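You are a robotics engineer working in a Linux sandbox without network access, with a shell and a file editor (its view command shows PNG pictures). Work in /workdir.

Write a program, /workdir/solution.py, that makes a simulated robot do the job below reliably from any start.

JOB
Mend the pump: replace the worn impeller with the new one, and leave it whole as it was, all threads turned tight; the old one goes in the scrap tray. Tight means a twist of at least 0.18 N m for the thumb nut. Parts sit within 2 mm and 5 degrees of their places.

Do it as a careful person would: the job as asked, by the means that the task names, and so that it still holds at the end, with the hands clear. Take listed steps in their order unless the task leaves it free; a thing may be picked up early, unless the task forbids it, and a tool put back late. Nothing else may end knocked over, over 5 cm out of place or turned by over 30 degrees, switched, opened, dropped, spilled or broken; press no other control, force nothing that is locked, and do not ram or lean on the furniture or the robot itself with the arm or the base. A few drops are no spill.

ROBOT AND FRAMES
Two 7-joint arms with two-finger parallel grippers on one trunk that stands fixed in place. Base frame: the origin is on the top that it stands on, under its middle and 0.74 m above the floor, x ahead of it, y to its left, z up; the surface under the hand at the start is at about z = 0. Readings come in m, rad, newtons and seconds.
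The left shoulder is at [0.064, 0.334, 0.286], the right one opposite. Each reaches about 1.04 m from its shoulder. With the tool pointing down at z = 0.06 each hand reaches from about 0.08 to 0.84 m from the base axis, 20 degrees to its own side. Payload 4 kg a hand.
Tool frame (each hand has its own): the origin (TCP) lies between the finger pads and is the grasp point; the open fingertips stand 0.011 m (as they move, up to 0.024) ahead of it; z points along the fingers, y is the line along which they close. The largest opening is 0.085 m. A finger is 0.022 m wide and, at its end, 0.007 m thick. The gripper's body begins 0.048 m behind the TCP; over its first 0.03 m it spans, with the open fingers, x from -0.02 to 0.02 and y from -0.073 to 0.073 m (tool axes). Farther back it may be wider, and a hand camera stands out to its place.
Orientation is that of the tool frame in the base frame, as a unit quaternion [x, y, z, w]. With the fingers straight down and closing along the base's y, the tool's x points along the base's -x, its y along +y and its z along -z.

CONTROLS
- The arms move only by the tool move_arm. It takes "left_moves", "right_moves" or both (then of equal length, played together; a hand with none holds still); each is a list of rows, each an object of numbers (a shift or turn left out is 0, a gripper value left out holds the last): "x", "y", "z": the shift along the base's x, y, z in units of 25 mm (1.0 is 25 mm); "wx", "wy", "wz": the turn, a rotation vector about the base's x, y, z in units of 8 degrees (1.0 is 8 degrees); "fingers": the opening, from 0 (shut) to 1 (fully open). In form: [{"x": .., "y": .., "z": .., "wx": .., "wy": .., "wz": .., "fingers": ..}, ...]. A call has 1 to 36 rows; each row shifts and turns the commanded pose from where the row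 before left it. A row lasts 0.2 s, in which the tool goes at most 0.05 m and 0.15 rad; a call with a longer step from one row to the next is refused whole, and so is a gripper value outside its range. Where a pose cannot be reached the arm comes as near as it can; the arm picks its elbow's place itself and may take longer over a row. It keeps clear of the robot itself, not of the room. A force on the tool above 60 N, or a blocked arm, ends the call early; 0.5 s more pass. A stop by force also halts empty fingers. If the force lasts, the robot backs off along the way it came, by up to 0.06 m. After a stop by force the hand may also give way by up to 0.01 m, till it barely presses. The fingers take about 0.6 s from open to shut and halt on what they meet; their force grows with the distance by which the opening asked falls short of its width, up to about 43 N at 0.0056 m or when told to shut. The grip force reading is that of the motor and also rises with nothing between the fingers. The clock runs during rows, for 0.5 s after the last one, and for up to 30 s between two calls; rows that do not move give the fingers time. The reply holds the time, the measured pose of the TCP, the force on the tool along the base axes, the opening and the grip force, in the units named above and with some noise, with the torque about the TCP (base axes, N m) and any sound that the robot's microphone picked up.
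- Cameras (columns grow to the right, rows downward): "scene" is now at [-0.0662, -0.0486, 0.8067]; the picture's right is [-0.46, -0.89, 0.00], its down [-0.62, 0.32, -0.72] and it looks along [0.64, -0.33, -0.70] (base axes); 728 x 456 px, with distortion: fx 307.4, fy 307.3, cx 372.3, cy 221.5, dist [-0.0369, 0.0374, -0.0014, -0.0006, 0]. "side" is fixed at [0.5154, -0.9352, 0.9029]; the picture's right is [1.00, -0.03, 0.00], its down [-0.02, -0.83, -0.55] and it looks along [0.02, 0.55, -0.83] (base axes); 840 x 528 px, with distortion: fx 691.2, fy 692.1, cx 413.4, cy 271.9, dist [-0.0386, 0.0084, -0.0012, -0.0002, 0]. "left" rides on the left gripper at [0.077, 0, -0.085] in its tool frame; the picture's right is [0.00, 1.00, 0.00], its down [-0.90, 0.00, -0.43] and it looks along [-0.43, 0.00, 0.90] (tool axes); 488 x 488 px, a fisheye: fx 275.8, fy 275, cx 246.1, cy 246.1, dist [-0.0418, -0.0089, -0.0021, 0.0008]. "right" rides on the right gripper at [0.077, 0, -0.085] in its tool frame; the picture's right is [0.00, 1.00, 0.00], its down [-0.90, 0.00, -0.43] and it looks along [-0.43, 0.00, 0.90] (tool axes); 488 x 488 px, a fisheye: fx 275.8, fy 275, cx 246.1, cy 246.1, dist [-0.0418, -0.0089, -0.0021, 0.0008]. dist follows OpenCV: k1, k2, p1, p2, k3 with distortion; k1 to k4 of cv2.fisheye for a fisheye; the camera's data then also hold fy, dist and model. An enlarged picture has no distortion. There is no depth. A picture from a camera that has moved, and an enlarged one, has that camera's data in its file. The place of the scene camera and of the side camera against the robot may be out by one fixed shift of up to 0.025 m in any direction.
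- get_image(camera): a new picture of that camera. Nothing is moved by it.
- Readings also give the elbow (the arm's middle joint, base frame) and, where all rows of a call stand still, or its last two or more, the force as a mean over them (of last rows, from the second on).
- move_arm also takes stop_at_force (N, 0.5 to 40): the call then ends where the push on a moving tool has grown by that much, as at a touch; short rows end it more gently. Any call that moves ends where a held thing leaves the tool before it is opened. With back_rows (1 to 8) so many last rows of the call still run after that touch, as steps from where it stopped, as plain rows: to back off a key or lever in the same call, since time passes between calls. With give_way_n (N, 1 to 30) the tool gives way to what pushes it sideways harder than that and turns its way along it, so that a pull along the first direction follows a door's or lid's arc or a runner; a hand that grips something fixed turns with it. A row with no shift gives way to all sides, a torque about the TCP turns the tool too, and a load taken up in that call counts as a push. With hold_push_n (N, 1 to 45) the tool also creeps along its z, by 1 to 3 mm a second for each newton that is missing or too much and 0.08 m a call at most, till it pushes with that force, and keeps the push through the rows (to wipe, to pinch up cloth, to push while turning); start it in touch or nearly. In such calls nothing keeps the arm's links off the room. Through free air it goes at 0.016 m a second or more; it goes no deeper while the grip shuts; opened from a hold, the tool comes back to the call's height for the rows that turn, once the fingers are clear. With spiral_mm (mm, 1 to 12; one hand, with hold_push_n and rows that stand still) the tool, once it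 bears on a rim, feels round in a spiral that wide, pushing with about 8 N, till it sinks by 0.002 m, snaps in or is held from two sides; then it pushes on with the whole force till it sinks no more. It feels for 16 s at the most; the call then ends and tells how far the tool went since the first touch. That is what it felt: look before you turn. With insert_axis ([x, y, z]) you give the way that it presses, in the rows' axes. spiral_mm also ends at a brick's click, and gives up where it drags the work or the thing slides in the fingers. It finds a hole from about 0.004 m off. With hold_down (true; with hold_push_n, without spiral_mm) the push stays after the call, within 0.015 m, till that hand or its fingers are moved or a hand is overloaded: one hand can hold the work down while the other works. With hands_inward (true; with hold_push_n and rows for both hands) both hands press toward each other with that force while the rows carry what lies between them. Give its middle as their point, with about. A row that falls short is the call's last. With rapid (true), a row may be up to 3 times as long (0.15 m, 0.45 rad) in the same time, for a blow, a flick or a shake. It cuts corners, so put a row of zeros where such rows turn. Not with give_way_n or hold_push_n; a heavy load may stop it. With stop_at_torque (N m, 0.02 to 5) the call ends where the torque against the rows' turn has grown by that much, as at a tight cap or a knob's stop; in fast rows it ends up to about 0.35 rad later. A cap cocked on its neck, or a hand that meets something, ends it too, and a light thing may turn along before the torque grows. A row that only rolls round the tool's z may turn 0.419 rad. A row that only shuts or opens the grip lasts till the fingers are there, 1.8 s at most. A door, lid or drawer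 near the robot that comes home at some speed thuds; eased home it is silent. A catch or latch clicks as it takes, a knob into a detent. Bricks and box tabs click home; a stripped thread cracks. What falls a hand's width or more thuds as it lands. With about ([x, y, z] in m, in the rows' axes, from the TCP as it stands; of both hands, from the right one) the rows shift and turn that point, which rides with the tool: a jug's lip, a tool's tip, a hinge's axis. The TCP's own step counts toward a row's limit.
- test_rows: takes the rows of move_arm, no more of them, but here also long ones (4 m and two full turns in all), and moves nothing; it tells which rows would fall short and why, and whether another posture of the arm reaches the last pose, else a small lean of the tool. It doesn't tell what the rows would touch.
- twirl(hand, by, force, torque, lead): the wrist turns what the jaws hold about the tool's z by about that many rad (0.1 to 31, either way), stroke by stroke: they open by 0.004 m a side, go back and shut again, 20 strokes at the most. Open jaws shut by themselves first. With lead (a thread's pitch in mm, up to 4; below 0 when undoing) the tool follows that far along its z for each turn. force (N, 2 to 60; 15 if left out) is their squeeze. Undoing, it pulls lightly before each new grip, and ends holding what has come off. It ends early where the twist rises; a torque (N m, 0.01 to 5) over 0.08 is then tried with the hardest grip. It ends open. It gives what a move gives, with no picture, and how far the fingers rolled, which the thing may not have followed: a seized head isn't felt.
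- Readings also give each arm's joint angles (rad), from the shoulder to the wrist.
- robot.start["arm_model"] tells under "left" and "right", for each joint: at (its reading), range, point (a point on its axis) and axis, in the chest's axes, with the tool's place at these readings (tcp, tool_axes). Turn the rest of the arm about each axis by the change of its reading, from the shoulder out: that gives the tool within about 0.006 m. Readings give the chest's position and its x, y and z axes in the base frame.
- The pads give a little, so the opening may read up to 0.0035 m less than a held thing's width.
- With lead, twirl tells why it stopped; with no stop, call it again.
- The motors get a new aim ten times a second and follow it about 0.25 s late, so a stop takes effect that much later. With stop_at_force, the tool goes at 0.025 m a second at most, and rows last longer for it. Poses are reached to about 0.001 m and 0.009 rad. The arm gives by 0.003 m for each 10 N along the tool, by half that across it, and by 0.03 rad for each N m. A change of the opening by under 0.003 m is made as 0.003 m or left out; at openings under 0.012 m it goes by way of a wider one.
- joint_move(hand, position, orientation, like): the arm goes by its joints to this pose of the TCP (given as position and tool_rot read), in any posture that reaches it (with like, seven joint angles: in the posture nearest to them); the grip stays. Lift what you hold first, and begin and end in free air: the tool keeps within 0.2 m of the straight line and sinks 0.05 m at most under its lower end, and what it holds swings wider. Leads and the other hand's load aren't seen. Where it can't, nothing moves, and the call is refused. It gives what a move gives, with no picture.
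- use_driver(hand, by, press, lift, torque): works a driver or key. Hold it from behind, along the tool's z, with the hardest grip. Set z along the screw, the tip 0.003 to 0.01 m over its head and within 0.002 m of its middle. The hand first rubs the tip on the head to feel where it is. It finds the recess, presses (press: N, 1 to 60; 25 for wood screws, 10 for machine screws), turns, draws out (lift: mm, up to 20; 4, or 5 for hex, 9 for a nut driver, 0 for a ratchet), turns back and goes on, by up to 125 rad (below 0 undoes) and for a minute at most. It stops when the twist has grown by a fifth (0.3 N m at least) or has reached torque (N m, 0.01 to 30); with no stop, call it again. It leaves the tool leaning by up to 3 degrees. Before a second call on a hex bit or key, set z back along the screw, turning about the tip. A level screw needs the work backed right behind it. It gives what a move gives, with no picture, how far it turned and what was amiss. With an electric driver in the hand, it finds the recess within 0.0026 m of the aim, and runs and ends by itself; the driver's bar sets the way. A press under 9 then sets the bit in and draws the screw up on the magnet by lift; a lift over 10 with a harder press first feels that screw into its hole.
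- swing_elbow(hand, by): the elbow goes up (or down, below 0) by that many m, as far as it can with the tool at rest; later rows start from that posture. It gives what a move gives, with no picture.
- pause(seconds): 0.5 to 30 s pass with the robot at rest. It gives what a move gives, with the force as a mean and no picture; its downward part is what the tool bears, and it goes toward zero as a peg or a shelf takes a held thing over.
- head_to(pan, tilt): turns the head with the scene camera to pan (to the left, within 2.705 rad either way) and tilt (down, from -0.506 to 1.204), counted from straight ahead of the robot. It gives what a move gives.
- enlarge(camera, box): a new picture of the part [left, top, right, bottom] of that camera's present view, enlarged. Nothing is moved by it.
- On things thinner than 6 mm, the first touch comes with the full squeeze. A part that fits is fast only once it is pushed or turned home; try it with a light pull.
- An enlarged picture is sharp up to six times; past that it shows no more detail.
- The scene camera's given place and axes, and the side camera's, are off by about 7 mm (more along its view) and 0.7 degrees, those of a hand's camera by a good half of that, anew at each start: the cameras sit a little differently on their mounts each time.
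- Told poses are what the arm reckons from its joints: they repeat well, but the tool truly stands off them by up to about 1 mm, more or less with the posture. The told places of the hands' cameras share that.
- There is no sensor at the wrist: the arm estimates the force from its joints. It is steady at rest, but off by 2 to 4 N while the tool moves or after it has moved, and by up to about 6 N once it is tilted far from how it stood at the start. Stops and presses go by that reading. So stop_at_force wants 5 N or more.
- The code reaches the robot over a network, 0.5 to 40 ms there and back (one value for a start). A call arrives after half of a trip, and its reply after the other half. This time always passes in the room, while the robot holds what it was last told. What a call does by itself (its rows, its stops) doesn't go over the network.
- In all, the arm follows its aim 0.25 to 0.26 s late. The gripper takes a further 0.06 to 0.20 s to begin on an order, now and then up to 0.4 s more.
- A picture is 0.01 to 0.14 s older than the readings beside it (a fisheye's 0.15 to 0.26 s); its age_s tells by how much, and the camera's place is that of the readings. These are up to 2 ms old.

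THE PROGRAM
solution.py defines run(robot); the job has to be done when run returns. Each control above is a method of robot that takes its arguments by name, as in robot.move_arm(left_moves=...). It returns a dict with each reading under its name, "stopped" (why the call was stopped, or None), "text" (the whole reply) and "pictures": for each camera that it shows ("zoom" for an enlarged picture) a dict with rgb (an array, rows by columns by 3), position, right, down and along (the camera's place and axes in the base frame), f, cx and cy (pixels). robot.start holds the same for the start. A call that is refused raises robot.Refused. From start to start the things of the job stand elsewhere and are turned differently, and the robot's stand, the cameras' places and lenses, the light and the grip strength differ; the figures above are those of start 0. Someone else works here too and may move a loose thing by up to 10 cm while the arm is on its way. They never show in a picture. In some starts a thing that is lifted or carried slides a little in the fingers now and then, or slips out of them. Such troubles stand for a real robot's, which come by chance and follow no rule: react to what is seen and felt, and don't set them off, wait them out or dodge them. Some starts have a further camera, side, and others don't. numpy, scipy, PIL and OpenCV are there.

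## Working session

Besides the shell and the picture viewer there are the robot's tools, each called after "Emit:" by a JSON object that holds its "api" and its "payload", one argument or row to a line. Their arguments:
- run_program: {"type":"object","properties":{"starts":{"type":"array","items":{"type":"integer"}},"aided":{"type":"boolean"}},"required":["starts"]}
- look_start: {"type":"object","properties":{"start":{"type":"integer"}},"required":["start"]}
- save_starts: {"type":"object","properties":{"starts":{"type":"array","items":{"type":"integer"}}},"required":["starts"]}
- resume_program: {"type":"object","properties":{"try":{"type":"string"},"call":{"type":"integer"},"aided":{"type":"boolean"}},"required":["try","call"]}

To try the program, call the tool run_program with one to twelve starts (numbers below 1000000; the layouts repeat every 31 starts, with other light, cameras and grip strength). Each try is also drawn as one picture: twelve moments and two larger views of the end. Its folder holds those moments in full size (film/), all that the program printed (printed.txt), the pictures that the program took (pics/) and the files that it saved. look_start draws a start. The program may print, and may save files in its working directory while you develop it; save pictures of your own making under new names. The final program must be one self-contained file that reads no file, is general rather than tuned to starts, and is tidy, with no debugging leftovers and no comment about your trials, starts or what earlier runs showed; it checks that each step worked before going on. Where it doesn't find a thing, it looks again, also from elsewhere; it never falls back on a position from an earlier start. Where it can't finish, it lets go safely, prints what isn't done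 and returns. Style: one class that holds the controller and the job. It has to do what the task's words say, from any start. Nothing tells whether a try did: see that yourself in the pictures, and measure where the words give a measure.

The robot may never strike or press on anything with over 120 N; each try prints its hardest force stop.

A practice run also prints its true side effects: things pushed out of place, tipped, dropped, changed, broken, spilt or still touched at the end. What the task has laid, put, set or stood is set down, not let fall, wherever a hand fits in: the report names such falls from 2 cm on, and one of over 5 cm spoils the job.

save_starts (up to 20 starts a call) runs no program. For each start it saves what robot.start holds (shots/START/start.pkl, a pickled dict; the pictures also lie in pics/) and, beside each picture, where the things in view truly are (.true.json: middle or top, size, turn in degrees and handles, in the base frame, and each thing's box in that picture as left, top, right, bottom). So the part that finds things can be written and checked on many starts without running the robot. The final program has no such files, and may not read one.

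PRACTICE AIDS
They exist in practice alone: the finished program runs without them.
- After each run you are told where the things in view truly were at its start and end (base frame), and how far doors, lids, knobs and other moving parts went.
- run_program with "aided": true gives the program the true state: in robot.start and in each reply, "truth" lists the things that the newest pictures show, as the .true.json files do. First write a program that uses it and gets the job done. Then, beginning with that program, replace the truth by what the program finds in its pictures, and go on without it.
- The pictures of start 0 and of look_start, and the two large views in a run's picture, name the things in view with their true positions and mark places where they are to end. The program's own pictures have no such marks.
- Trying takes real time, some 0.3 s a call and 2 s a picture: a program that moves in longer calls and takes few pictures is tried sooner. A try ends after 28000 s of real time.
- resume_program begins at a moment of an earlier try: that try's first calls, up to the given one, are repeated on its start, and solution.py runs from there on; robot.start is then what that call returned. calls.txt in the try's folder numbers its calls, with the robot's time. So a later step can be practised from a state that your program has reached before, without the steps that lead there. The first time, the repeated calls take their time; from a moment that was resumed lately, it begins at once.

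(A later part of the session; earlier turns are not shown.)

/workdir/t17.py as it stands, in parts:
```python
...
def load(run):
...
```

```bash
cd /workdir && cat src/c_spy.py build.py ed.py lg2.sh tr.sh; ls; ls tries 2>/dev/null | tail -20
```

```text
import sys, traceback, pickle, json, os
np.set_printoptions(suppress=True, linewidth=250)


class Spy:
    def __init__(self, robot):
        self.r, self.count, self.notes, self.start, self.Refused = robot, 0, [], robot.start, robot.Refused
        self.trace, self.out, self.hand, self.events = open("trace.txt", "w"), open("log.txt", "w"), "right", []

    def __getattr__(self, name):
        def call(**k):
            self.count += 1
            s = self.drop(k) if name == "move_arm" else None
            s = s or getattr(self.r, name)(**k)
            if "t" in s:
                h = self.hand
                rows = k.get(h + "_moves", [])
                print(self.count, name, len(rows), {a: round(b, 2) for a, b in rows[0].items() if abs(b) > .005 or a == "fingers"} if rows else "", "t", s["t"], s[h + "_position"], "F", s[h + "_ft_force"], "T", s[h + "_wrist_torque"], "w", s[h + "_gripper_width"], "gf", s[h + "_finger_force"], "q", s[h + "_joint angles"], [x for x in s["text"].split("\n") if x.startswith("heard")], (s["stopped"] or "")[:90], file=self.trace, flush=True)
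            return s
        return call

    def drop(self, k):
        job, key = self.__dict__.get("job"), self.hand + "_moves"
        if not job or not job.held or len(k) > 1 or self.drops < 1 or any("fingers" in r for r in k[key]): return None
        off = (job.tool() @ job.in_hand - job.seat(job.held))[:3, 3]
        if norm(off[:2]) < 5 * MM and off[2] < 0.012 or job.held.split()[-1] not in self.config["parts"]: return None
        if self.config.get("awkward"): return self.awkward(job, key) if job.tool()[2, 3] > 0.172 else None
        hits = np.flatnonzero(self.rng.random(len(k[key])) < self.config["rate"])
        if not len(hits): return None
        self.drops -= 1
        rows = [dict(r) for r in k[key][:hits[0] + 3]]
        rows[hits[0]]["fingers"] = (job.hold_width + 0.008) / 0.085
        self.r.move_arm(**{key: rows + [{}] * (hits[0] + 3 - len(rows))})
        s = self.r.move_arm(**{key: [{"fingers": 0}]})
        self.count += 1
        job.log("DROP", job.held)
        return dict(s, stopped="the held thing left the tool")

    def awkward(self, job, key):
        self.drops -= 1
        job.aim = job.tool()
        room, r, kind = job.room(), self.rng, PARTS[job.held]
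        for _ in range(400):
            base, half = [("tray", (.0595, .0445)), ("tray", (.0595, .0445)), ("pump", (.085, .055))][r.integers(3)]
            out = r.choice([1, 1, -1]) * (kind["radius"] + r.uniform(-.003, .004))
            p = np.array(half) * r.uniform(-.9, .9, 2); a = r.integers(2); p[a] = r.choice([-1, 1]) * (half[a] + out - .003 * (out < 0))
            spot = apply(job.place[base], [*p, 0])
            pose = pointing_down(spot + UP * (.03 + kind["grip"]), job.yaw + job.winding * r.uniform(-.5, 2))
            if job.in_reach(pose) and job.clearance(room, pose, job.hold_width) > .008 and distance(apply(pose @ job.in_hand, skin(kind["solids"])), job.bodies(job.held)).min() > .002: break
        job.travel(pose)
        self.r.move_arm(**{key: [{"fingers": (job.hold_width + 0.01) / 0.085}, {}]})
        self.r.move_arm(**{key: [{"z": .8}] * 2})
        s = self.r.move_arm(**{key: [{"fingers": 0}]})
        self.count += 2
        job.log("DROP", job.held + " " + base + (" in" if out < 0 else " out"))
        return dict(s, stopped="the held thing left the tool")

    def note(self, name, pic, solids, best, ground, others):
        if len(self.notes) > 250: return
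        im = (255 * np.clip(pic["rgb"][:, :, ::-1] / 255, 0, 1) ** .75).astype(np.uint8).copy()
        _, px, _, step = outline(pic, solids, best[0], others, ground)
        for q, st in zip(px, step):
            cv2.circle(im, tuple(np.round(q * 8).astype(int).tolist()), 8, (0, 255, 0) if norm(st) > .25 else (255, 0, 255), -1, cv2.LINE_AA, 3)
        cv2.putText(im, f"{name} {best[1]:.2f}", (5, 478), 0, .7, (0, 255, 255), 2)
        cv2.imwrite(f"f{self.count:04d}.jpg", im)
        self.notes.append(dict(n=self.count, name=name, pic=dict(pic, rgb=pic["rgb"].astype(np.float16)), solids=solids, best=best, ground=ground, others=others))

    def map(self, job):
        im = np.zeros((*job.free.shape, 3), np.uint8)
        im[job.free] = (0, 160, 0); im[job.foreign] = (0, 0, 200)
        im[np.isfinite(heights_of(job.bodies(), job.cells))] = (255, 255, 255)
        cv2.imwrite("map.png", cv2.resize(im[::-1, ::-1], None, fx=2, fy=2, interpolation=0))

    def truth(self, name):
        pass

    def keep(self, job, index):
        job.rest()
        self.job, self.config, self.rng = job, json.load(open("/workdir/drops.json")), np.random.default_rng()
        self.drops = self.config["per_step"]
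        print("=== STEP", index, "call", self.count, file=self.out)
        pickle.dump((index, self.count, {k: v for k, v in job.__dict__.items() if k != "robot"}), open(f"state{index}.pkl", "wb"))

    def restore(self, job):
        if self.start.get("t", 1) == 0:
            return 0
        index, self.count, saved = pickle.load(open(open("/workdir/resume.txt").read().strip(), "rb"))
        job.__dict__.update(saved)
        self.hand = job.hand
        job.state = self.r.pause(seconds=0.5); job.aim = job.tool()
        return index

    def save(self):
        pickle.dump(self.notes, open("notes.pkl", "wb"))
        print("; ".join(self.events))
import sys,glob,re
final='final' in sys.argv
out=''
for f in sorted(glob.glob('/workdir/src/*.py')):
    if final and 'spy' in f: continue
    out+=open(f).read()
if final:
    out=''.join(l for l in out.splitlines(True) if not l.rstrip().endswith('# dev'))
    out=out.replace('#final: ','')
    out=re.sub(r'\n\n\n+(    )',r'\n\n\1',out)
open('/workdir/solution.py','w').write(out)
compile(out,'solution.py','exec'); print(len(out.splitlines()),'lines')
class Ed:
    def __init__(s,p): s.p='/workdir/src/'+p; s.t=open(s.p).read()
    def __call__(s,old,new):
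        assert s.t.count(old)==1,(s.t.count(old),old); s.t=s.t.replace(old,new); open(s.p,'w').write(s.t)
A,B,C,D=(Ed(p) for p in ('a_geom.py','b_parts.py','c_spy.py','d_job.py'))
#!/bin/bash
awk -v a=$2 -v b=$3 '{n=substr($2,2)+0} $2~/^#/ && n>=a && n<=b' runs/$1/log.txt | grep -v " pull \| light \| press \| followed" | sed -E 's/^ *[0-9.]+ //; s/ F \[[^]]*\]//; s/\[([0-9.]+, ){3,}[0-9.]+\]/[..]/; s/  +/ /g' | cut -c1-${4:-200}
#!/bin/bash
awk -v a=$2 -v b=$3 '$1>=a && $1<=b && $2!="pause" && $2!="enlarge" && $2!="get_image" && $2!="test_rows"' runs/$1/trace.txt | sed -E 's/ T \[[^]]*\]//; s/ gf [0-9.]+//; s/[a-z_]*move_arm//' | sed "s/'//g" | cut -c1-${4:-230}
a_geom_dimfit.py
base.py
build.py
cam.py
dev.py
dimfit.py
dims.json
drops.json
ed.py
exp_head.py
final_solution.py
lg.sh
lg2.sh
lst.py
mm.py
models_dev.py
mont.py
pics
probe.py
resume.txt
runs
shots
solution.py
src
src_v1
src_v2
src_v3
src_v4
src_v5
start0
t1.py
t10.py
t11.py
t12.py
t13.py
t14.py
t15.py
t16.py
t17.py
t18.py
t19.py
t2.py
t20.py
t21.py
t22.py
t23.py
t3.py
t4.py
t5.py
t6.py
t7.py
t8.py
t9.py
tr.sh
v
```

```bash
cd /workdir && sed -n 1,260p src/a_geom.py
```

```text
"""Mends the pump: nuts and housing off, worn impeller into the tray, new one on, housing and nuts back, nuts tight.

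Each thing is a model made of convex solids. It is found by sliding renderings over a picture of the hand's camera and
measured by fitting its edges to an enlarged one, just before it is gripped and again after it is set down.
"""
from contextlib import suppress
from functools import lru_cache
from itertools import product

import cv2
import numpy as np
from scipy.spatial import ConvexHull
from scipy.spatial.transform import Rotation

MM = 0.001
CELL = 4 * MM
UP = np.array([0.0, 0.0, 1.0])
DOWN = np.diag([-1.0, 1.0, -1.0])


# ---------------------------------------------------------------- frames

def turn(vector):
    """The rotation matrix of a rotation vector."""
    return Rotation.from_rotvec(np.asarray(vector, float)).as_matrix()


def turn_of(matrix):
    """The rotation vector of a rotation matrix."""
    return Rotation.from_matrix(matrix).as_rotvec()


def frame(place=(0, 0, 0), axes=np.eye(3)):
    pose = np.eye(4)
    pose[:3, :3], pose[:3, 3] = axes, place
    return pose


def level(place, yaw=0.0):
    return frame(place, turn(UP * yaw))


def apply(pose, points):
    return np.asarray(points, float) @ pose[:3, :3].T + pose[:3, 3]


def inverse(pose):
    return frame(-pose[:3, :3].T @ pose[:3, 3], pose[:3, :3].T)


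def shifted(pose, by):
    return frame(pose[:3, 3] + by, pose[:3, :3])


def yaw_of(pose):
    return np.arctan2(pose[1, 0] - pose[0, 1], pose[0, 0] + pose[1, 1])


def heading(tool):
    """The yaw of a tool that points more or less down."""
    return yaw_of(tool @ frame(axes=DOWN))


def pointing_down(place, yaw, lean=0.0):
    """A tool pose; a positive lean raises the camera's side."""
    return frame(place, turn(UP * yaw) @ DOWN @ turn([0, lean, 0]))


def between(start, end):
    """The shift and the rotation vector that lead from one pose to another."""
    return (end - start)[:3, 3], turn_of(end[:3, :3] @ start[:3, :3].T)


def row_of(shift, turning):
    """A row for move_arm from a shift in m and a rotation vector in rad."""
    return dict(zip(("x", "y", "z", "wx", "wy", "wz"), np.r_[shift / 0.025, turning / np.radians(8)].tolist()))


def swing(start, end):
    """The shortest rotation that takes one direction to another."""
    axis = np.cross(start, end)
    return turn(unit(axis) * np.arctan2(norm(axis), start @ end))


def tilt_of(pose):
    return np.arccos(np.clip(pose[2, 2], -1, 1))


def wrap(angle):
    return (angle + np.pi) % (2 * np.pi) - np.pi


def unit(vectors):
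    return vectors / (np.linalg.norm(vectors, axis=-1, keepdims=True) + 1e-12)


def norm(vector):
    return float(np.linalg.norm(vector))


def best(results):
    """Of results that begin with their score, the one that scores highest."""
    return max(results, key=lambda result: result[0])


# ---------------------------------------------------------------- solids

def solid(points, colour, marks=True):
    """A convex solid from corner points in mm; `marks` tells whether its edges are fit to measure by."""
    points = np.asarray(points, float) * MM
    hull = ConvexHull(points)
    planes = hull.equations
    face, corner = np.indices(hull.neighbors.shape).reshape(2, -1)
    other = hull.neighbors.ravel()
    real = (face < other) & ((planes[face, :3] * planes[other, :3]).sum(1) < 0.99999)
    face, corner, other = face[real], corner[real], other[real]
    middle = (points.min(0) + points.max(0)) / 2
    return dict(points=points, colour=colour, marks=marks, middle=middle,
                radius=np.linalg.norm(points - middle, axis=1).max(),
                planes=np.unique(planes.round(7), axis=0),
                ends=np.c_[hull.simplices[face, (corner + 1) % 3], hull.simplices[face, (corner + 2) % 3]],
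                sides=np.stack([planes[face, :3], planes[other, :3]], 1))


def block(x, y, z):
    return np.array([(i, j, k) for i in x for j in y for k in z], float)


def drum(*rings, at=(0, 0), sides=40):
    """Corner points of a round body given as (radius, height) rings."""
    angle = np.arange(sides) * 2 * np.pi / sides
    grow = 2 / (1 + np.cos(np.pi / sides))
    return np.vstack([np.c_[at[0] + r * grow * np.cos(angle), at[1] + r * grow * np.sin(angle), np.full(sides, z)]
                      for r, z in rings])


def spun(points, degrees):
    return points @ turn(UP * np.radians(degrees)).T


def cast(origin, rays, bodies):
    """For each ray the distance, colour, normal and body index of the first of (solids, pose) that it meets."""
    depth = np.full(len(rays), np.inf)
    colour, normal = np.zeros((2, len(rays), 3))
    owner = np.full(len(rays), -1)
    for index, (solids, pose) in enumerate(bodies):
        start, ways = apply(inverse(pose), origin), rays @ pose[:3, :3]
        for part in solids:
            to = part["middle"] - start
            near = np.flatnonzero(to @ to - (ways @ to) ** 2 < part["radius"] ** 2)
            if not len(near):
                continue
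            rate = ways[near] @ part["planes"][:, :3].T
            reach = -(part["planes"][:, :3] @ start + part["planes"][:, 3]) / np.where(rate == 0, 1e-12, rate)
            entries = np.where(rate < 0, reach, -np.inf)
            entry = entries.max(1)
            hit = (entry > 0) & (entry < np.where(rate >= 0, reach, np.inf).min(1)) & (entry < depth[near])
            near = near[hit]
            depth[near], colour[near], owner[near] = entry[hit], part["colour"], index
            normal[near] = part["planes"][entries[hit].argmax(1), :3] @ pose[:3, :3].T
    return depth, colour, normal, owner


def distance(points, bodies):
    """For each point a lower bound of its distance from the bodies (below 0 inside)."""
    gap = np.full(len(points), np.inf)
    for solids, pose in bodies:
        local = apply(inverse(pose), points)
        for part in solids:
            gap = np.minimum(gap, (local @ part["planes"][:, :3].T + part["planes"][:, 3]).max(1))
    return gap


def joined(bodies):
    """The solids of several (solids, pose) as one body."""
    return [solid(apply(pose, part["points"]) / MM, part["colour"], part["marks"])
            for solids, pose in bodies for part in solids]


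def corners(solids):
    return np.vstack([part["points"] for part in solids])


def lowest(solids, pose):
    return apply(pose, corners(solids))[:, 2].min()


def skin(solids):
    """Points along all edges of a body."""
    return np.vstack([np.linspace(*part["points"][part["ends"].T], 9).reshape(-1, 3) for part in solids])


# ---------------------------------------------------------------- pictures

def picture(data, mount=np.eye(4), own=(), light=1.0):
    """A camera's picture, evened out for the light, with its corrected pose and the robot's own bodies in view."""
    axes = Rotation.from_matrix(np.array([data["right"], data["down"], data["along"]], float).T).as_matrix()
    told = frame(data["position"], axes)
    return dict(rgb=(data["rgb"] / light).astype(np.float32), told=told, pose=told @ mount, own=list(own),
                focal=np.array([data["f"], data.get("fy", data["f"])]), centre=np.array([data["cx"], data["cy"]]),
                dist=np.array(data.get("dist", np.zeros(5)), float), fisheye=data.get("model") == "fisheye")


def project(pic, points):
    local = apply(inverse(pic["pose"]), np.reshape(points, (-1, 3)))
    k = pic["dist"]
    if pic["fisheye"]:
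        radius = np.hypot(local[:, 0], local[:, 1]) + 1e-12
        angle = np.arctan2(radius, local[:, 2])
        bent = angle * np.polyval([*k[3::-1], 1], np.minimum(angle, 1.5) ** 2)
        flat = local[:, :2] * (bent / radius)[:, None]
    else:
        flat = np.clip(local[:, :2] / np.maximum(local[:, 2:], 1e-6), -9, 9)
        x, y = flat.T
        rr = x * x + y * y
        flat = (flat * np.polyval([k[4], k[1], k[0], 1], np.minimum(rr, 3))[:, None]
                + np.c_[2 * k[2] * x * y + k[3] * (rr + 2 * x * x), 2 * k[3] * x * y + k[2] * (rr + 2 * y * y)])
    return flat * pic["focal"] + pic["centre"]


def rays_of(pic, pixels):
    flat = (np.reshape(pixels, (-1, 2)) - pic["centre"]) / pic["focal"]
    if pic["fisheye"]:
        bent = np.linalg.norm(flat, axis=1) + 1e-12
        angle = bent
        for _ in range(8):
            angle = bent / np.polyval([*pic["dist"][3::-1], 1], np.minimum(angle, 1.5) ** 2)
        local = np.c_[flat * (np.sin(angle) / bent)[:, None], np.cos(angle)]
    else:
        flat = cv2.undistortPoints(flat[:, None], np.eye(3), pic["dist"])[:, 0]
        local = unit(np.c_[flat, np.ones(len(flat))])
    return local @ pic["pose"][:3, :3].T


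def inside(pic, pixels, margin=2):
    height, width = pic["rgb"].shape[:2]
    within = ((pixels >= margin) & (pixels <= [width - 1 - margin, height - 1 - margin])).all(-1)
    if pic["fisheye"]:
        within &= np.linalg.norm(pixels - pic["centre"], axis=-1) < 0.56 * width - margin
    return within


def sample(image, pixels):
    pixels = np.asarray(pixels, np.float32)
    return cv2.remap(image, pixels[..., 0], pixels[..., 1], cv2.INTER_LINEAR, borderMode=cv2.BORDER_REPLICATE)


def pixel_size(pic, point):
    return norm(point - pic["pose"][:3, 3]) / pic["focal"][0]


# ---------------------------------------------------------------- fitting a model's edges to pictures

def outline(pic, solids, pose, others, ground):
    """Points on the edges that a body shows in a picture, with their normals and the colour step across them."""
    eye = pic["pose"][:3, 3]
    local_eye = apply(inverse(pose), eye)
    size = pixel_size(pic, apply(pose, solids[0]["middle"]))
    points, ways = [], []
    for part in solids:
```

```bash
cd /workdir && ls runs | tail -20; ./tr.sh 047_start7 1 110 200 | cut -c1-210 | head -70
```

```text
044_start12012
044_start13039
044_start14032
044_start3100
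044_start4003
044_start5027
044_start6020
044_start7013
044_start8009
044_start9033
045_start8009
046_start8009
047_start1
047_start14
047_start19
047_start2
047_start22
047_start28
047_start5
047_start7
5  6 {x: -0.83, y: 0.86} t 12.2 [0.3289, 0.0582, 0.4103] F [0.8, 0.5, -0.8] w 0.0851 q [0.796, 0.161, 0.009, 1.351, -0.002, 1.627, 2.356] [] 
6  8 {x: 1.23, y: -0.39} t 14.5 [0.5553, -0.4188, 0.4145] F [-0.1, 1.0, 0.1] w 0.0851 q [2.435, -0.698, 1.833, 0.902, 0.721, 1.922, 2.908] [] 
7  6 {x: 0.07, y: 0.34, z: -1.23, wz: 0.11} t 16.2 [0.5654, -0.3681, 0.2297] F [-0.5, 0.0, 0.0] w 0.0851 q [2.405, -0.834, 1.874, 1.424, 0.794, 1.452, 2.714] [] 
12  13 {wz: -2.69} t 23.3 [0.5649, -0.3681, 0.2306] F [-0.8, 0.6, -0.4] w 0.0851 q [2.965, -0.525, 3.061, 1.405, 0.04, 1.211, -1.566] [] 
13  2 {x: 1.01, y: -0.82} t 24.2 [0.6168, -0.4088, 0.2302] F [-0.6, 0.3, -0.4] w 0.0851 q [2.805, -0.674, 2.847, 1.171, 0.183, 1.325, -1.595] [] 
18  4 {wz: 2.5} t 28.0 [0.6163, -0.4096, 0.2302] F [0.4, 0.8, -0.9] w 0.0851 q [2.447, -0.965, 1.838, 1.187, 0.913, 1.588, -0.667] [] 
19  4 {x: -0.91, y: -0.64} t 29.3 [0.5246, -0.4735, 0.2308] F [-0.2, 0.6, 0.0] w 0.0851 q [2.114, -0.874, 1.73, 1.506, 0.866, 1.491, -0.648] [] 
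24  4 {wz: 2.34} t 33.2 [0.5257, -0.4735, 0.2302] F [-0.3, -0.6, 0.3] w 0.0851 q [2.117, -1.061, 1.47, 1.504, 1.068, 1.689, 0.517] [] 
25  2 {x: -0.42, y: 1.32} t 34.1 [0.5038, -0.4077, 0.2306] F [0.6, -0.1, -0.1] w 0.0851 q [2.173, -1.018, 1.447, 1.635, 1.016, 1.642, 0.326] [] 
31  1 {} t 48.5 [0.5038, -0.4078, 0.2305] F [1.1, -0.3, -0.4] w 0.0851 q [2.173, -1.021, 1.447, 1.632, 1.014, 1.642, 0.328] [] 
32 swing_elbow 0  t 51.3 [0.5042, -0.4077, 0.2308] F [-0.3, -0.8, 0.1] w 0.0851 q [2.52, -0.449, 2.56, 1.62, 0.264, 1.15, 1.025] [] 
33  9 {wz: -2.71} t 55.2 [0.5043, -0.4076, 0.2306] F [0.7, -0.4, -0.4] w 0.0851 q [2.873, -0.405, 3.081, 1.604, 0.028, 1.134, -2.159] [] 
34  2 {x: 0.18, y: 0.3, z: -0.77} t 56.1 [0.5131, -0.3921, 0.192] F [-0.1, 0.0, -0.5] w 0.0851 q [2.798, -0.468, 2.916, 1.655, 0.12, 1.033, -2.276] [] 
35  1 {z: -0.7} t 56.8 [0.513, -0.3924, 0.1737] F [0.2, 0.7, 0.3] w 0.0851 q [2.758, -0.497, 2.857, 1.682, 0.162, 0.986, -2.314] [] 
36  1 {fingers: 0.42} t 58.0 [0.5131, -0.3925, 0.1739] F [0.1, 0.6, 0.3] w 0.0361 q [2.758, -0.497, 2.857, 1.682, 0.162, 0.986, -2.314] [] 
39  1 {z: -0.8} t 60.0 [0.5136, -0.3923, 0.1543] F [-0.6, 0.8, -0.9] w 0.0361 q [2.716, -0.534, 2.791, 1.71, 0.22, 0.937, -2.368] [] 
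40  1 {fingers: 0.44} t 60.7 [0.5134, -0.3924, 0.1546] F [0.1, 0.5, -0.6] w 0.0357 q [2.716, -0.532, 2.791, 1.712, 0.22, 0.937, -2.367] [] 
41  5 {z: -0.16} t 62.2 [0.513, -0.3928, 0.1339] F [-0.3, 0.8, 0.5] w 0.0357 q [2.623, -0.588, 2.646, 1.742, 0.344, 0.901, -2.478] [] 
42  1 {fingers: 0.0} t 63.3 [0.5127, -0.3925, 0.134] F [-0.4, 1.4, 0.6] w 0.026 q [2.623, -0.588, 2.646, 1.744, 0.344, 0.901, -2.478] [] 
43  1 {z: 0.02} t 64.1 [0.5127, -0.3925, 0.134] F [-2.0, 2.5, 0.4] w 0.026 q [2.601, -0.595, 2.611, 1.742, 0.368, 0.908, -2.501] [] 
44  8 {wz: 2.81} t 67.4 [0.5142, -0.3906, 0.1345] F [0.0, 6.3, -0.3] w 0.026 q [2.241, -1.257, 1.452, 1.759, 1.244, 1.62, -0.096] [] 
45  1 {fingers: 0.43} t 69.2 [0.5143, -0.3908, 0.1347] F [-0.3, 0.6, -0.7] w 0.0368 q [2.241, -1.257, 1.454, 1.761, 1.244, 1.618, -0.091] [] 
46  8 {wz: 2.81} t 72.8 [0.5134, -0.3923, 0.1348] F [0.9, -0.2, -0.3] w 0.0368 q [2.313, -1.501, 1.166, 1.756, 1.421, 1.95, 2.96] [] 
47  1 {z: -0.02} t 73.7 [0.513, -0.3927, 0.134] F [0.1, 0.7, 0.9] w 0.0368 q [2.306, -1.485, 1.189, 1.759, 1.41, 1.925, 2.96] [] 
48  1 {fingers: 0.0} t 74.8 [0.5126, -0.3921, 0.1348] F [-1.9, 1.7, 0.5] w 0.026 q [2.306, -1.484, 1.187, 1.758, 1.405, 1.925, 2.96] [] 
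49  1 {z: 0.02} t 75.6 [0.5126, -0.3921, 0.1348] F [-2.2, 1.3, 1.2] w 0.026 q [2.295, -1.461, 1.215, 1.758, 1.389, 1.894, 2.967] [] 
50  8 {wz: 2.81} t 76.8 [0.5127, -0.3921, 0.1348] F [3.5, -1.5, -0.2] w 0.026 q [2.347, -1.566, 1.082, 1.754, 1.468, 2.049, 3.06] [] 
51  1 {fingers: 0.43} t 77.8 [0.5122, -0.3916, 0.1351] F [0.3, -0.4, 0.1] w 0.0368 q [2.349, -1.566, 1.08, 1.758, 1.466, 2.049, 3.065] [] 
52  8 {wz: -2.81} t 80.9 [0.5124, -0.3918, 0.135] F [-0.2, -0.3, -0.5] w 0.0368 q [2.442, -0.674, 2.332, 1.747, 0.571, 0.981, 0.572] [] 
53  1 {z: -0.02} t 81.7 [0.5123, -0.392, 0.1349] F [-0.2, -0.3, -0.2] w 0.0368 q [2.44, -0.674, 2.332, 1.747, 0.572, 0.981, 0.576] [] 
54  1 {fingers: 0.0} t 82.8 [0.5129, -0.3925, 0.1348] F [2.4, -0.9, -1.1] w 0.026 q [2.44, -0.672, 2.332, 1.747, 0.574, 0.977, 0.574] [] 
55  1 {z: 0.02} t 83.5 [0.5129, -0.3925, 0.1348] F [2.3, -0.9, -1.1] w 0.026 q [2.44, -0.672, 2.332, 1.747, 0.574, 0.977, 0.574] [] 
56  8 {wz: 2.81} t 86.9 [0.5142, -0.3908, 0.1357] F [4.7, 2.4, 0.6] w 0.026 q [2.351, -1.562, 1.082, 1.758, 1.471, 2.044, 3.061] [] 
57  1 {fingers: 0.43} t 88.3 [0.5142, -0.3908, 0.1356] F [0.5, 0.5, -0.3] w 0.0368 q [2.351, -1.562, 1.082, 1.758, 1.471, 2.044, 3.061] [] 
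58  8 {wz: -2.81} t 91.4 [0.5121, -0.3913, 0.1348] F [-0.1, -0.5, 0.1] w 0.0368 q [2.445, -0.67, 2.34, 1.747, 0.564, 0.977, 0.583] [] 
59  1 {z: -0.02} t 92.3 [0.5126, -0.3915, 0.1339] F [0.7, 0.4, -0.2] w 0.0368 q [2.447, -0.672, 2.34, 1.747, 0.567, 0.976, 0.581] [] 
60  1 {fingers: 0.0} t 93.5 [0.5131, -0.3919, 0.1339] F [2.7, -1.4, 0.8] w 0.026 q [2.447, -0.67, 2.342, 1.751, 0.571, 0.97, 0.579] [] 
61  1 {z: 0.02} t 94.2 [0.5131, -0.3919, 0.1339] F [3.9, -1.9, 0.8] w 0.026 q [2.447, -0.67, 2.34, 1.749, 0.571, 0.97, 0.579] [] 
62  8 {wz: 2.81} t 97.8 [0.5135, -0.3911, 0.1342] F [5.9, -0.9, 0.2] w 0.026 q [2.349, -1.564, 1.084, 1.759, 1.471, 2.044, 3.058] [] 
63  1 {fingers: 0.43} t 99.2 [0.5135, -0.3912, 0.1342] F [0.0, 0.7, 0.0] w 0.0363 q [2.349, -1.564, 1.084, 1.758, 1.47, 2.042, 3.06] [] 
64  8 {wz: -2.81} t 102.3 [0.5127, -0.3917, 0.1348] F [-0.6, 0.9, -0.4] w 0.0363 q [2.443, -0.672, 2.335, 1.747, 0.571, 0.979, 0.576] [] 
65  1 {} t 103.1 [0.5126, -0.3917, 0.1347] F [-0.7, 0.8, -0.3] w 0.0363 q [2.442, -0.672, 2.334, 1.747, 0.572, 0.979, 0.579] [] 
66  1 {fingers: 0.0} t 104.0 [0.5132, -0.3922, 0.1348] F [1.3, -0.8, 0.1] w 0.026 q [2.443, -0.672, 2.334, 1.747, 0.572, 0.977, 0.578] [] 
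67  1 {z: 0.02} t 104.7 [0.5132, -0.3922, 0.1348] F [1.5, -0.8, 0.1] w 0.026 q [2.443, -0.672, 2.334, 1.747, 0.572, 0.977, 0.579] [] 
68  8 {wz: 2.81} t 108.3 [0.5139, -0.391, 0.1354] F [6.0, -0.1, -0.3] w 0.026 q [2.349, -1.562, 1.084, 1.756, 1.468, 2.042, 3.063] [] 
69  1 {fingers: 0.43} t 109.7 [0.514, -0.391, 0.1355] F [0.2, 0.1, -0.1] w 0.0363 q [2.349, -1.562, 1.084, 1.756, 1.468, 2.042, 3.065] [] 
70  8 {wz: -2.81} t 112.9 [0.5124, -0.3913, 0.1354] F [1.1, 0.4, -0.2] w 0.0363 q [2.445, -0.67, 2.337, 1.747, 0.567, 0.979, 0.578] [] 
71  1 {} t 113.6 [0.5125, -0.3916, 0.1354] F [1.2, -0.1, 0.1] w 0.0363 q [2.443, -0.67, 2.335, 1.747, 0.569, 0.979, 0.581] [] 
72  1 {fingers: 0.0} t 114.5 [0.5131, -0.3922, 0.1352] F [2.8, -1.4, -0.8] w 0.026 q [2.443, -0.67, 2.337, 1.747, 0.571, 0.977, 0.579] [] 
73  1 {z: 0.02} t 115.2 [0.5131, -0.3922, 0.1352] F [2.7, -1.3, -0.8] w 0.026 q [2.443, -0.67, 2.337, 1.747, 0.571, 0.977, 0.579] [] 
74  8 {wz: 2.81} t 118.9 [0.514, -0.3908, 0.1356] F [4.4, 1.9, 0.2] w 0.026 q [2.351, -1.564, 1.08, 1.756, 1.47, 2.046, 3.06] [] 
75  1 {fingers: 0.43} t 120.4 [0.514, -0.3908, 0.1356] F [-0.1, -0.6, -0.4] w 0.0363 q [2.351, -1.562, 1.08, 1.756, 1.47, 2.046, 3.061] [] 
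76  8 {wz: -2.81} t 123.6 [0.5126, -0.3915, 0.1356] F [-0.5, -0.7, -0.3] w 0.0363 q [2.44, -0.672, 2.332, 1.747, 0.571, 0.979, 0.574] [] 
77  1 {} t 124.3 [0.5124, -0.3917, 0.1355] F [-0.4, -0.7, -0.4] w 0.0363 q [2.438, -0.672, 2.33, 1.747, 0.572, 0.979, 0.576] [] 
78  1 {fingers: 0.0} t 125.5 [0.5131, -0.3922, 0.1356] F [2.5, -1.9, 0.2] w 0.026 q [2.44, -0.672, 2.33, 1.747, 0.572, 0.979, 0.576] [] 
79  1 {z: 0.02} t 126.2 [0.5131, -0.3922, 0.1356] F [3.6, -2.1, 0.2] w 0.026 q [2.442, -0.672, 2.332, 1.745, 0.574, 0.981, 0.574] [] 
80  8 {wz: 2.81} t 129.8 [0.5139, -0.3908, 0.136] F [7.8, 0.3, -0.7] w 0.026 q [2.349, -1.562, 1.08, 1.758, 1.47, 2.044, 3.06] [] 
81  1 {fingers: 0.43} t 131.2 [0.5139, -0.3908, 0.1361] F [0.1, -0.3, -0.3] w 0.0363 q [2.349, -1.562, 1.08, 1.758, 1.468, 2.044, 3.06] [] 
82  8 {wz: -2.81} t 134.3 [0.5122, -0.3912, 0.1369] F [-0.7, 0.3, -1.0] w 0.0363 q [2.447, -0.663, 2.339, 1.751, 0.567, 0.976, 0.571] [] 
83  1 {} t 135.1 [0.5119, -0.3916, 0.1366] F [-0.8, 0.4, -0.5] w 0.0363 q [2.445, -0.663, 2.339, 1.752, 0.569, 0.976, 0.574] [] 
84  1 {fingers: 0.0} t 136.2 [0.5128, -0.392, 0.1365] F [2.9, 0.1, -0.9] w 0.026 q [2.445, -0.663, 2.339, 1.751, 0.571, 0.974, 0.574] [] 
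85  1 {z: 0.02} t 136.9 [0.5128, -0.392, 0.1365] F [3.0, 0.1, -0.9] w 0.026 q [2.445, -0.663, 2.339, 1.751, 0.571, 0.974, 0.574] [] 
86  8 {wz: 2.81} t 140.5 [0.5138, -0.3908, 0.1372] F [7.0, 1.0, 0.1] w 0.026 q [2.353, -1.56, 1.079, 1.754, 1.468, 2.049, 3.06] [] 
87  1 {fingers: 0.43} t 142.1 [0.5138, -0.3908, 0.1373] F [0.2, 0.3, -0.9] w 0.0363 q [2.351, -1.56, 1.079, 1.754, 1.468, 2.047, 3.061] [] 
88  8 {wz: -2.81} t 145.4 [0.5126, -0.3918, 0.1373] F [0.2, 1.3, 0.2] w 0.0363 q [2.445, -0.667, 2.337, 1.744, 0.562, 0.984, 0.579] [] 
89  1 {} t 146.1 [0.5125, -0.392, 0.1368] F [0.6, 1.3, 0.2] w 0.0363 q [2.443, -0.668, 2.337, 1.744, 0.564, 0.984, 0.581] [] 
90  1 {fingers: 0.0} t 147.2 [0.513, -0.3924, 0.1369] F [2.1, -1.2, -0.2] w 0.026 q [2.443, -0.668, 2.337, 1.744, 0.565, 0.983, 0.581] [] 
91  1 {z: 0.02} t 147.9 [0.513, -0.3924, 0.1369] F [2.2, -1.1, -0.2] w 0.026 q [2.443, -0.668, 2.337, 1.744, 0.565, 0.983, 0.581] [] 
92  8 {wz: 2.81} t 151.4 [0.5139, -0.3909, 0.1372] F [5.6, 0.6, 0.3] w 0.026 q [2.351, -1.56, 1.079, 1.756, 1.468, 2.046, 3.056] [] 
93  1 {fingers: 0.43} t 152.9 [0.514, -0.3909, 0.1372] F [-0.4, 0.4, 0.4] w 0.0363 q [2.351, -1.56, 1.079, 1.756, 1.468, 2.046, 3.058] [] 
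```

```bash
cd /workdir && head -8 runs/047_start7/trace.txt | cut -c1-260; python3 - <<'E'
import pickle,glob,numpy as np
np.set_printoptions(suppress=True,linewidth=200)
for i in range(31):
    try: s=pickle.load(open(f'shots/{i}/start.pkl','rb'))
    except Exception as e: print(i,'none'); continue
    if i==0: print(s['arm_model']['right']); print(s['arm_model']['left'])
    print(i,s['right_position'],s['right_joint angles'],s['right_elbow'])
E
for r in runs/044_* runs/035_* runs/034_*; do echo $r $(ls $r | head -20 | tr '\n' ' '); done | head -3
```

```text
1 pause 0  t 1.1 [0.309, -0.3403, 0.415] F [0.0, 0.0, 0.1] T [-0.01, -0.02, 0.0] w 0.0851 gf 0.1 q [1.41, -0.421, 0.894, 1.674, 0.328, 1.733, 2.634] [] 
3 pause 0  t 6.2 [0.4541, -0.0714, 0.4107] F [-0.1, 0.1, -0.2] T [0.0, 0.03, 0.02] w 0.0851 gf 0.0 q [0.808, 0.689, 0.058, 0.524, -0.038, 1.929, 2.363] [] 
5 move_arm 6 {'x': -0.83, 'y': 0.86} t 12.2 [0.3289, 0.0582, 0.4103] F [0.8, 0.5, -0.8] T [0.0, 0.11, 0.11] w 0.0851 gf 0.1 q [0.796, 0.161, 0.009, 1.351, -0.002, 1.627, 2.356] [] 
6 move_arm 8 {'x': 1.23, 'y': -0.39} t 14.5 [0.5553, -0.4188, 0.4145] F [-0.1, 1.0, 0.1] T [-0.02, -0.3, 0.04] w 0.0851 gf 0.2 q [2.435, -0.698, 1.833, 0.902, 0.721, 1.922, 2.908] [] 
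7 move_arm 6 {'x': 0.07, 'y': 0.34, 'z': -1.23, 'wz': 0.11} t 16.2 [0.5654, -0.3681, 0.2297] F [-0.5, 0.0, 0.0] T [0.06, -0.33, 0.05] w 0.0851 gf 0.2 q [2.405, -0.834, 1.874, 1.424, 0.794, 1.452, 2.714] [] 
8 pause 0  t 17.2 [0.5657, -0.3678, 0.2299] F [-0.8, 0.0, -0.1] T [0.05, -0.4, 0.1] w 0.0851 gf 0.1 q [2.403, -0.834, 1.873, 1.424, 0.794, 1.452, 2.714] [] 
10 pause 0  t 18.3 [0.5657, -0.3679, 0.2299] F [-0.8, 0.0, -0.1] T [0.06, -0.41, 0.11] w 0.0851 gf 0.0 q [2.403, -0.834, 1.873, 1.424, 0.794, 1.452, 2.714] [] 
12 move_arm 13 {'wz': -2.69} t 23.3 [0.5649, -0.3681, 0.2306] F [-0.8, 0.6, -0.4] T [-0.14, -0.17, -0.12] w 0.0851 gf 0.0 q [2.965, -0.525, 3.061, 1.405, 0.04, 1.211, -1.566] [] 
{'at': [0.51993, 0.29252, 1.14529, 1.51372, -0.26738, 1.50343, -2.51519], 'range': [[-3.05433, 3.05433], [-2.19911, 2.19911], [-3.05433, 3.05433], [0.03491, 2.53073], [-3.05433, 3.05433], [-2.04204, 2.04204], [-3.05433, 3.05433]], 'point': [[0.06, -0.33, -0.1283], [0.0627, -0.3347, 0.0], [0.1185, -0.3101, 0.2015], [0.1747, -0.2749, 0.4012], [0.3467, -0.3918, 0.3862], [0.4324, -0.4536, 0.3794], [0.4331, -0.4536, 0.212]], 'axis': [[0.0, 0.0, 1.0], [-0.4968, 0.8679, 0.0], [-0.2503, -0.1433, -0.9575], [0.5519, 0.7914, -0.2627], [-0.8084, 0.5851, 0.0641], [0.5863, 0.8101, 0.001], [-0.0032, 0.001, 1.0]], 'slides': [False, False, False, False, False, False, False], 'tcp': [0.4335, -0.4538, 0.0699], 'tool_axes': [[-1.0, 0.0002, -0.0032], [0.0002, 1.0, -0.001], [0.0032, -0.001, -1.0]]}
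{'at': [0.74875, 0.66514, -0.09111, 0.58154, 0.05899, 1.897, 2.33996], 'range': [[-3.05433, 3.05433], [-2.19911, 2.19911], [-3.05433, 3.05433], [0.03491, 2.53073], [-3.05433, 3.05433], [-2.04204, 2.04204], [-3.05433, 3.05433]], 'point': [[0.06, 0.33, -0.1283], [0.0637, 0.3339, 0.0], [0.1631, 0.2502, 0.1656], [0.2536, 0.1575, 0.3314], [0.3863, 0.0113, 0.3985], [0.456, -0.061, 0.4324], [0.4557, -0.0611, 0.2649]], 'axis': [[0.0, 0.0, -1.0], [0.6808, 0.7325, 0.0], [0.4521, -0.4202, 0.7868], [0.7304, 0.6807, -0.0562], [0.659, -0.6807, 0.3199], [0.7185, 0.6955, -0.0003], [-0.0007, 0.0002, -1.0]], 'slides': [False, False, False, False, False, False, False], 'tcp': [0.4556, -0.061, 0.1229], 'tool_axes': [[-1.0, 0.0001, 0.0007], [0.0001, 1.0, 0.0002], [-0.0007, 0.0002, -1.0]]}
0 [0.4334, -0.4539, 0.3556] [0.52, 0.293, 1.145, 1.513, -0.267, 1.503, -2.515] [0.1749, -0.275, 0.6869]
1 [0.4145, -0.4703, 0.4066] [0.44, 0.225, 1.073, 1.389, -0.197, 1.641, -2.531] [0.1529, -0.296, 0.695]
2 [0.3761, 0.0038, 0.377] [0.852, 0.353, 0.065, 1.201, -0.021, 1.59, 2.351] [0.16, -0.2241, 0.6809]
3 [0.3863, -0.4389, 0.4142] [0.037, 0.065, 0.398, 1.452, -0.026, 1.628, -2.782] [0.0899, -0.3349, 0.706]
4 [0.3805, -0.4983, 0.3161] [0.051, 0.141, 0.628, 1.7, -0.087, 1.328, -2.548] [0.1241, -0.333, 0.7019]
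5 [0.437, -0.4499, 0.332] [0.518, 0.312, 1.131, 1.573, -0.284, 1.436, -2.508] [0.181, -0.2709, 0.685]
6 [0.4237, -0.5998, 0.3168] [-0.415, 0.351, 0.33, 1.408, -0.113, 1.401, -2.396] [0.192, -0.3941, 0.68]
7 [0.309, -0.3404, 0.415] [1.41, -0.421, 0.894, 1.674, 0.328, 1.733, 2.634] [0.0408, -0.497, 0.6723]
8 [0.4294, -0.4576, 0.3889] [0.485, 0.264, 1.108, 1.421, -0.236, 1.599, -2.538] [0.166, -0.284, 0.6909]
9 [0.3685, -0.5071, 0.4018] [-0.007, 0.098, 0.592, 1.466, -0.054, 1.595, -2.546] [0.105, -0.3369, 0.704]
10 [0.3783, -0.5704, 0.3479] [-0.358, 0.209, 0.372, 1.501, -0.075, 1.445, -2.409] [0.142, -0.367, 0.6971]
11 [0.3757, -0.4782, 0.3225] [-0.014, 0.099, 0.48, 1.714, -0.049, 1.34, -2.639] [0.1049, -0.3369, 0.704]
12 [0.3571, -0.5163, 0.3512] [-0.141, 0.089, 0.468, 1.63, -0.038, 1.429, -2.527] [0.0989, -0.3421, 0.705]
13 [0.3315, -0.4302, 0.422] [-0.559, -0.054, -0.185, 1.541, -0.01, 1.653, -2.766] [0.037, -0.322, 0.7058]
14 [0.4016, -0.4818, 0.3793] [0.117, 0.148, 0.649, 1.489, -0.091, 1.531, -2.611] [0.127, -0.329, 0.7009]
15 [0.3724, -0.5215, 0.4217] [-0.007, 0.133, 0.658, 1.372, -0.08, 1.663, -2.489] [0.119, -0.3369, 0.702]
16 [0.4148, -0.4672, 0.3781] [0.45, 0.223, 1.061, 1.48, -0.194, 1.553, -2.539] [0.153, -0.2949, 0.6949]
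17 [0.4341, -0.4525, 0.3518] [0.55, 0.314, 1.197, 1.524, -0.291, 1.503, -2.491] [0.1801, -0.2671, 0.6841]
18 [0.4157, -0.4695, 0.3752] [0.463, 0.234, 1.089, 1.485, -0.206, 1.545, -2.522] [0.1561, -0.292, 0.6941]
19 [0.3906, -0.4902, 0.4054] [0.075, 0.134, 0.63, 1.421, -0.075, 1.616, -2.595] [0.1201, -0.3319, 0.7018]
20 [0.3891, -0.4901, 0.3181] [-0.045, 0.145, 0.483, 1.679, -0.072, 1.333, -2.602] [0.1239, -0.3389, 0.7019]
21 [0.3102, -0.4463, 0.4051] [-1.557, -0.138, -0.93, 1.611, -0.11, 1.611, -2.512] [0.0511, -0.268, 0.7022]
22 [0.396, -0.4406, 0.3224] [0.567, 0.154, 1.04, 1.714, -0.134, 1.351, -2.646] [0.1232, -0.3, 0.7011]
23 [0.3953, -0.5342, 0.4072] [0.045, 0.216, 0.785, 1.347, -0.152, 1.641, -2.424] [0.1552, -0.3331, 0.6961]
24 [0.3086, -0.447, 0.4204] [-1.258, -0.101, -0.698, 1.566, -0.066, 1.655, -2.587] [0.0391, -0.288, 0.704]
25 [0.4674, -0.5523, 0.3387] [-0.007, 0.422, 0.789, 1.321, -0.297, 1.513, -2.374] [0.2369, -0.3389, 0.6679]
26 [0.381, -0.446, 0.3212] [0.133, 0.08, 0.534, 1.74, -0.045, 1.332, -2.738] [0.0971, -0.331, 0.705]
27 [0.3449, -0.5237, 0.402] [-0.333, 0.066, 0.293, 1.489, -0.019, 1.59, -2.517] [0.086, -0.345, 0.7062]
28 [0.3578, -0.5451, 0.3803] [-0.309, 0.124, 0.375, 1.496, -0.045, 1.531, -2.459] [0.1099, -0.3521, 0.703]
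29 [0.454, -0.5621, 0.3175] [-0.105, 0.391, 0.653, 1.4, -0.236, 1.428, -2.389] [0.2232, -0.354, 0.673]
30 [0.4354, -0.4513, 0.3241] [0.531, 0.323, 1.155, 1.595, -0.297, 1.417, -2.489] [0.1842, -0.2679, 0.683]
runs/044_start10026 calls.txt film film.png pics printed.txt solution.py
runs/044_start11019 calls.txt film film.png pics printed.txt solution.py
runs/044_start12012 calls.txt film film.png pics printed.txt solution.py
```

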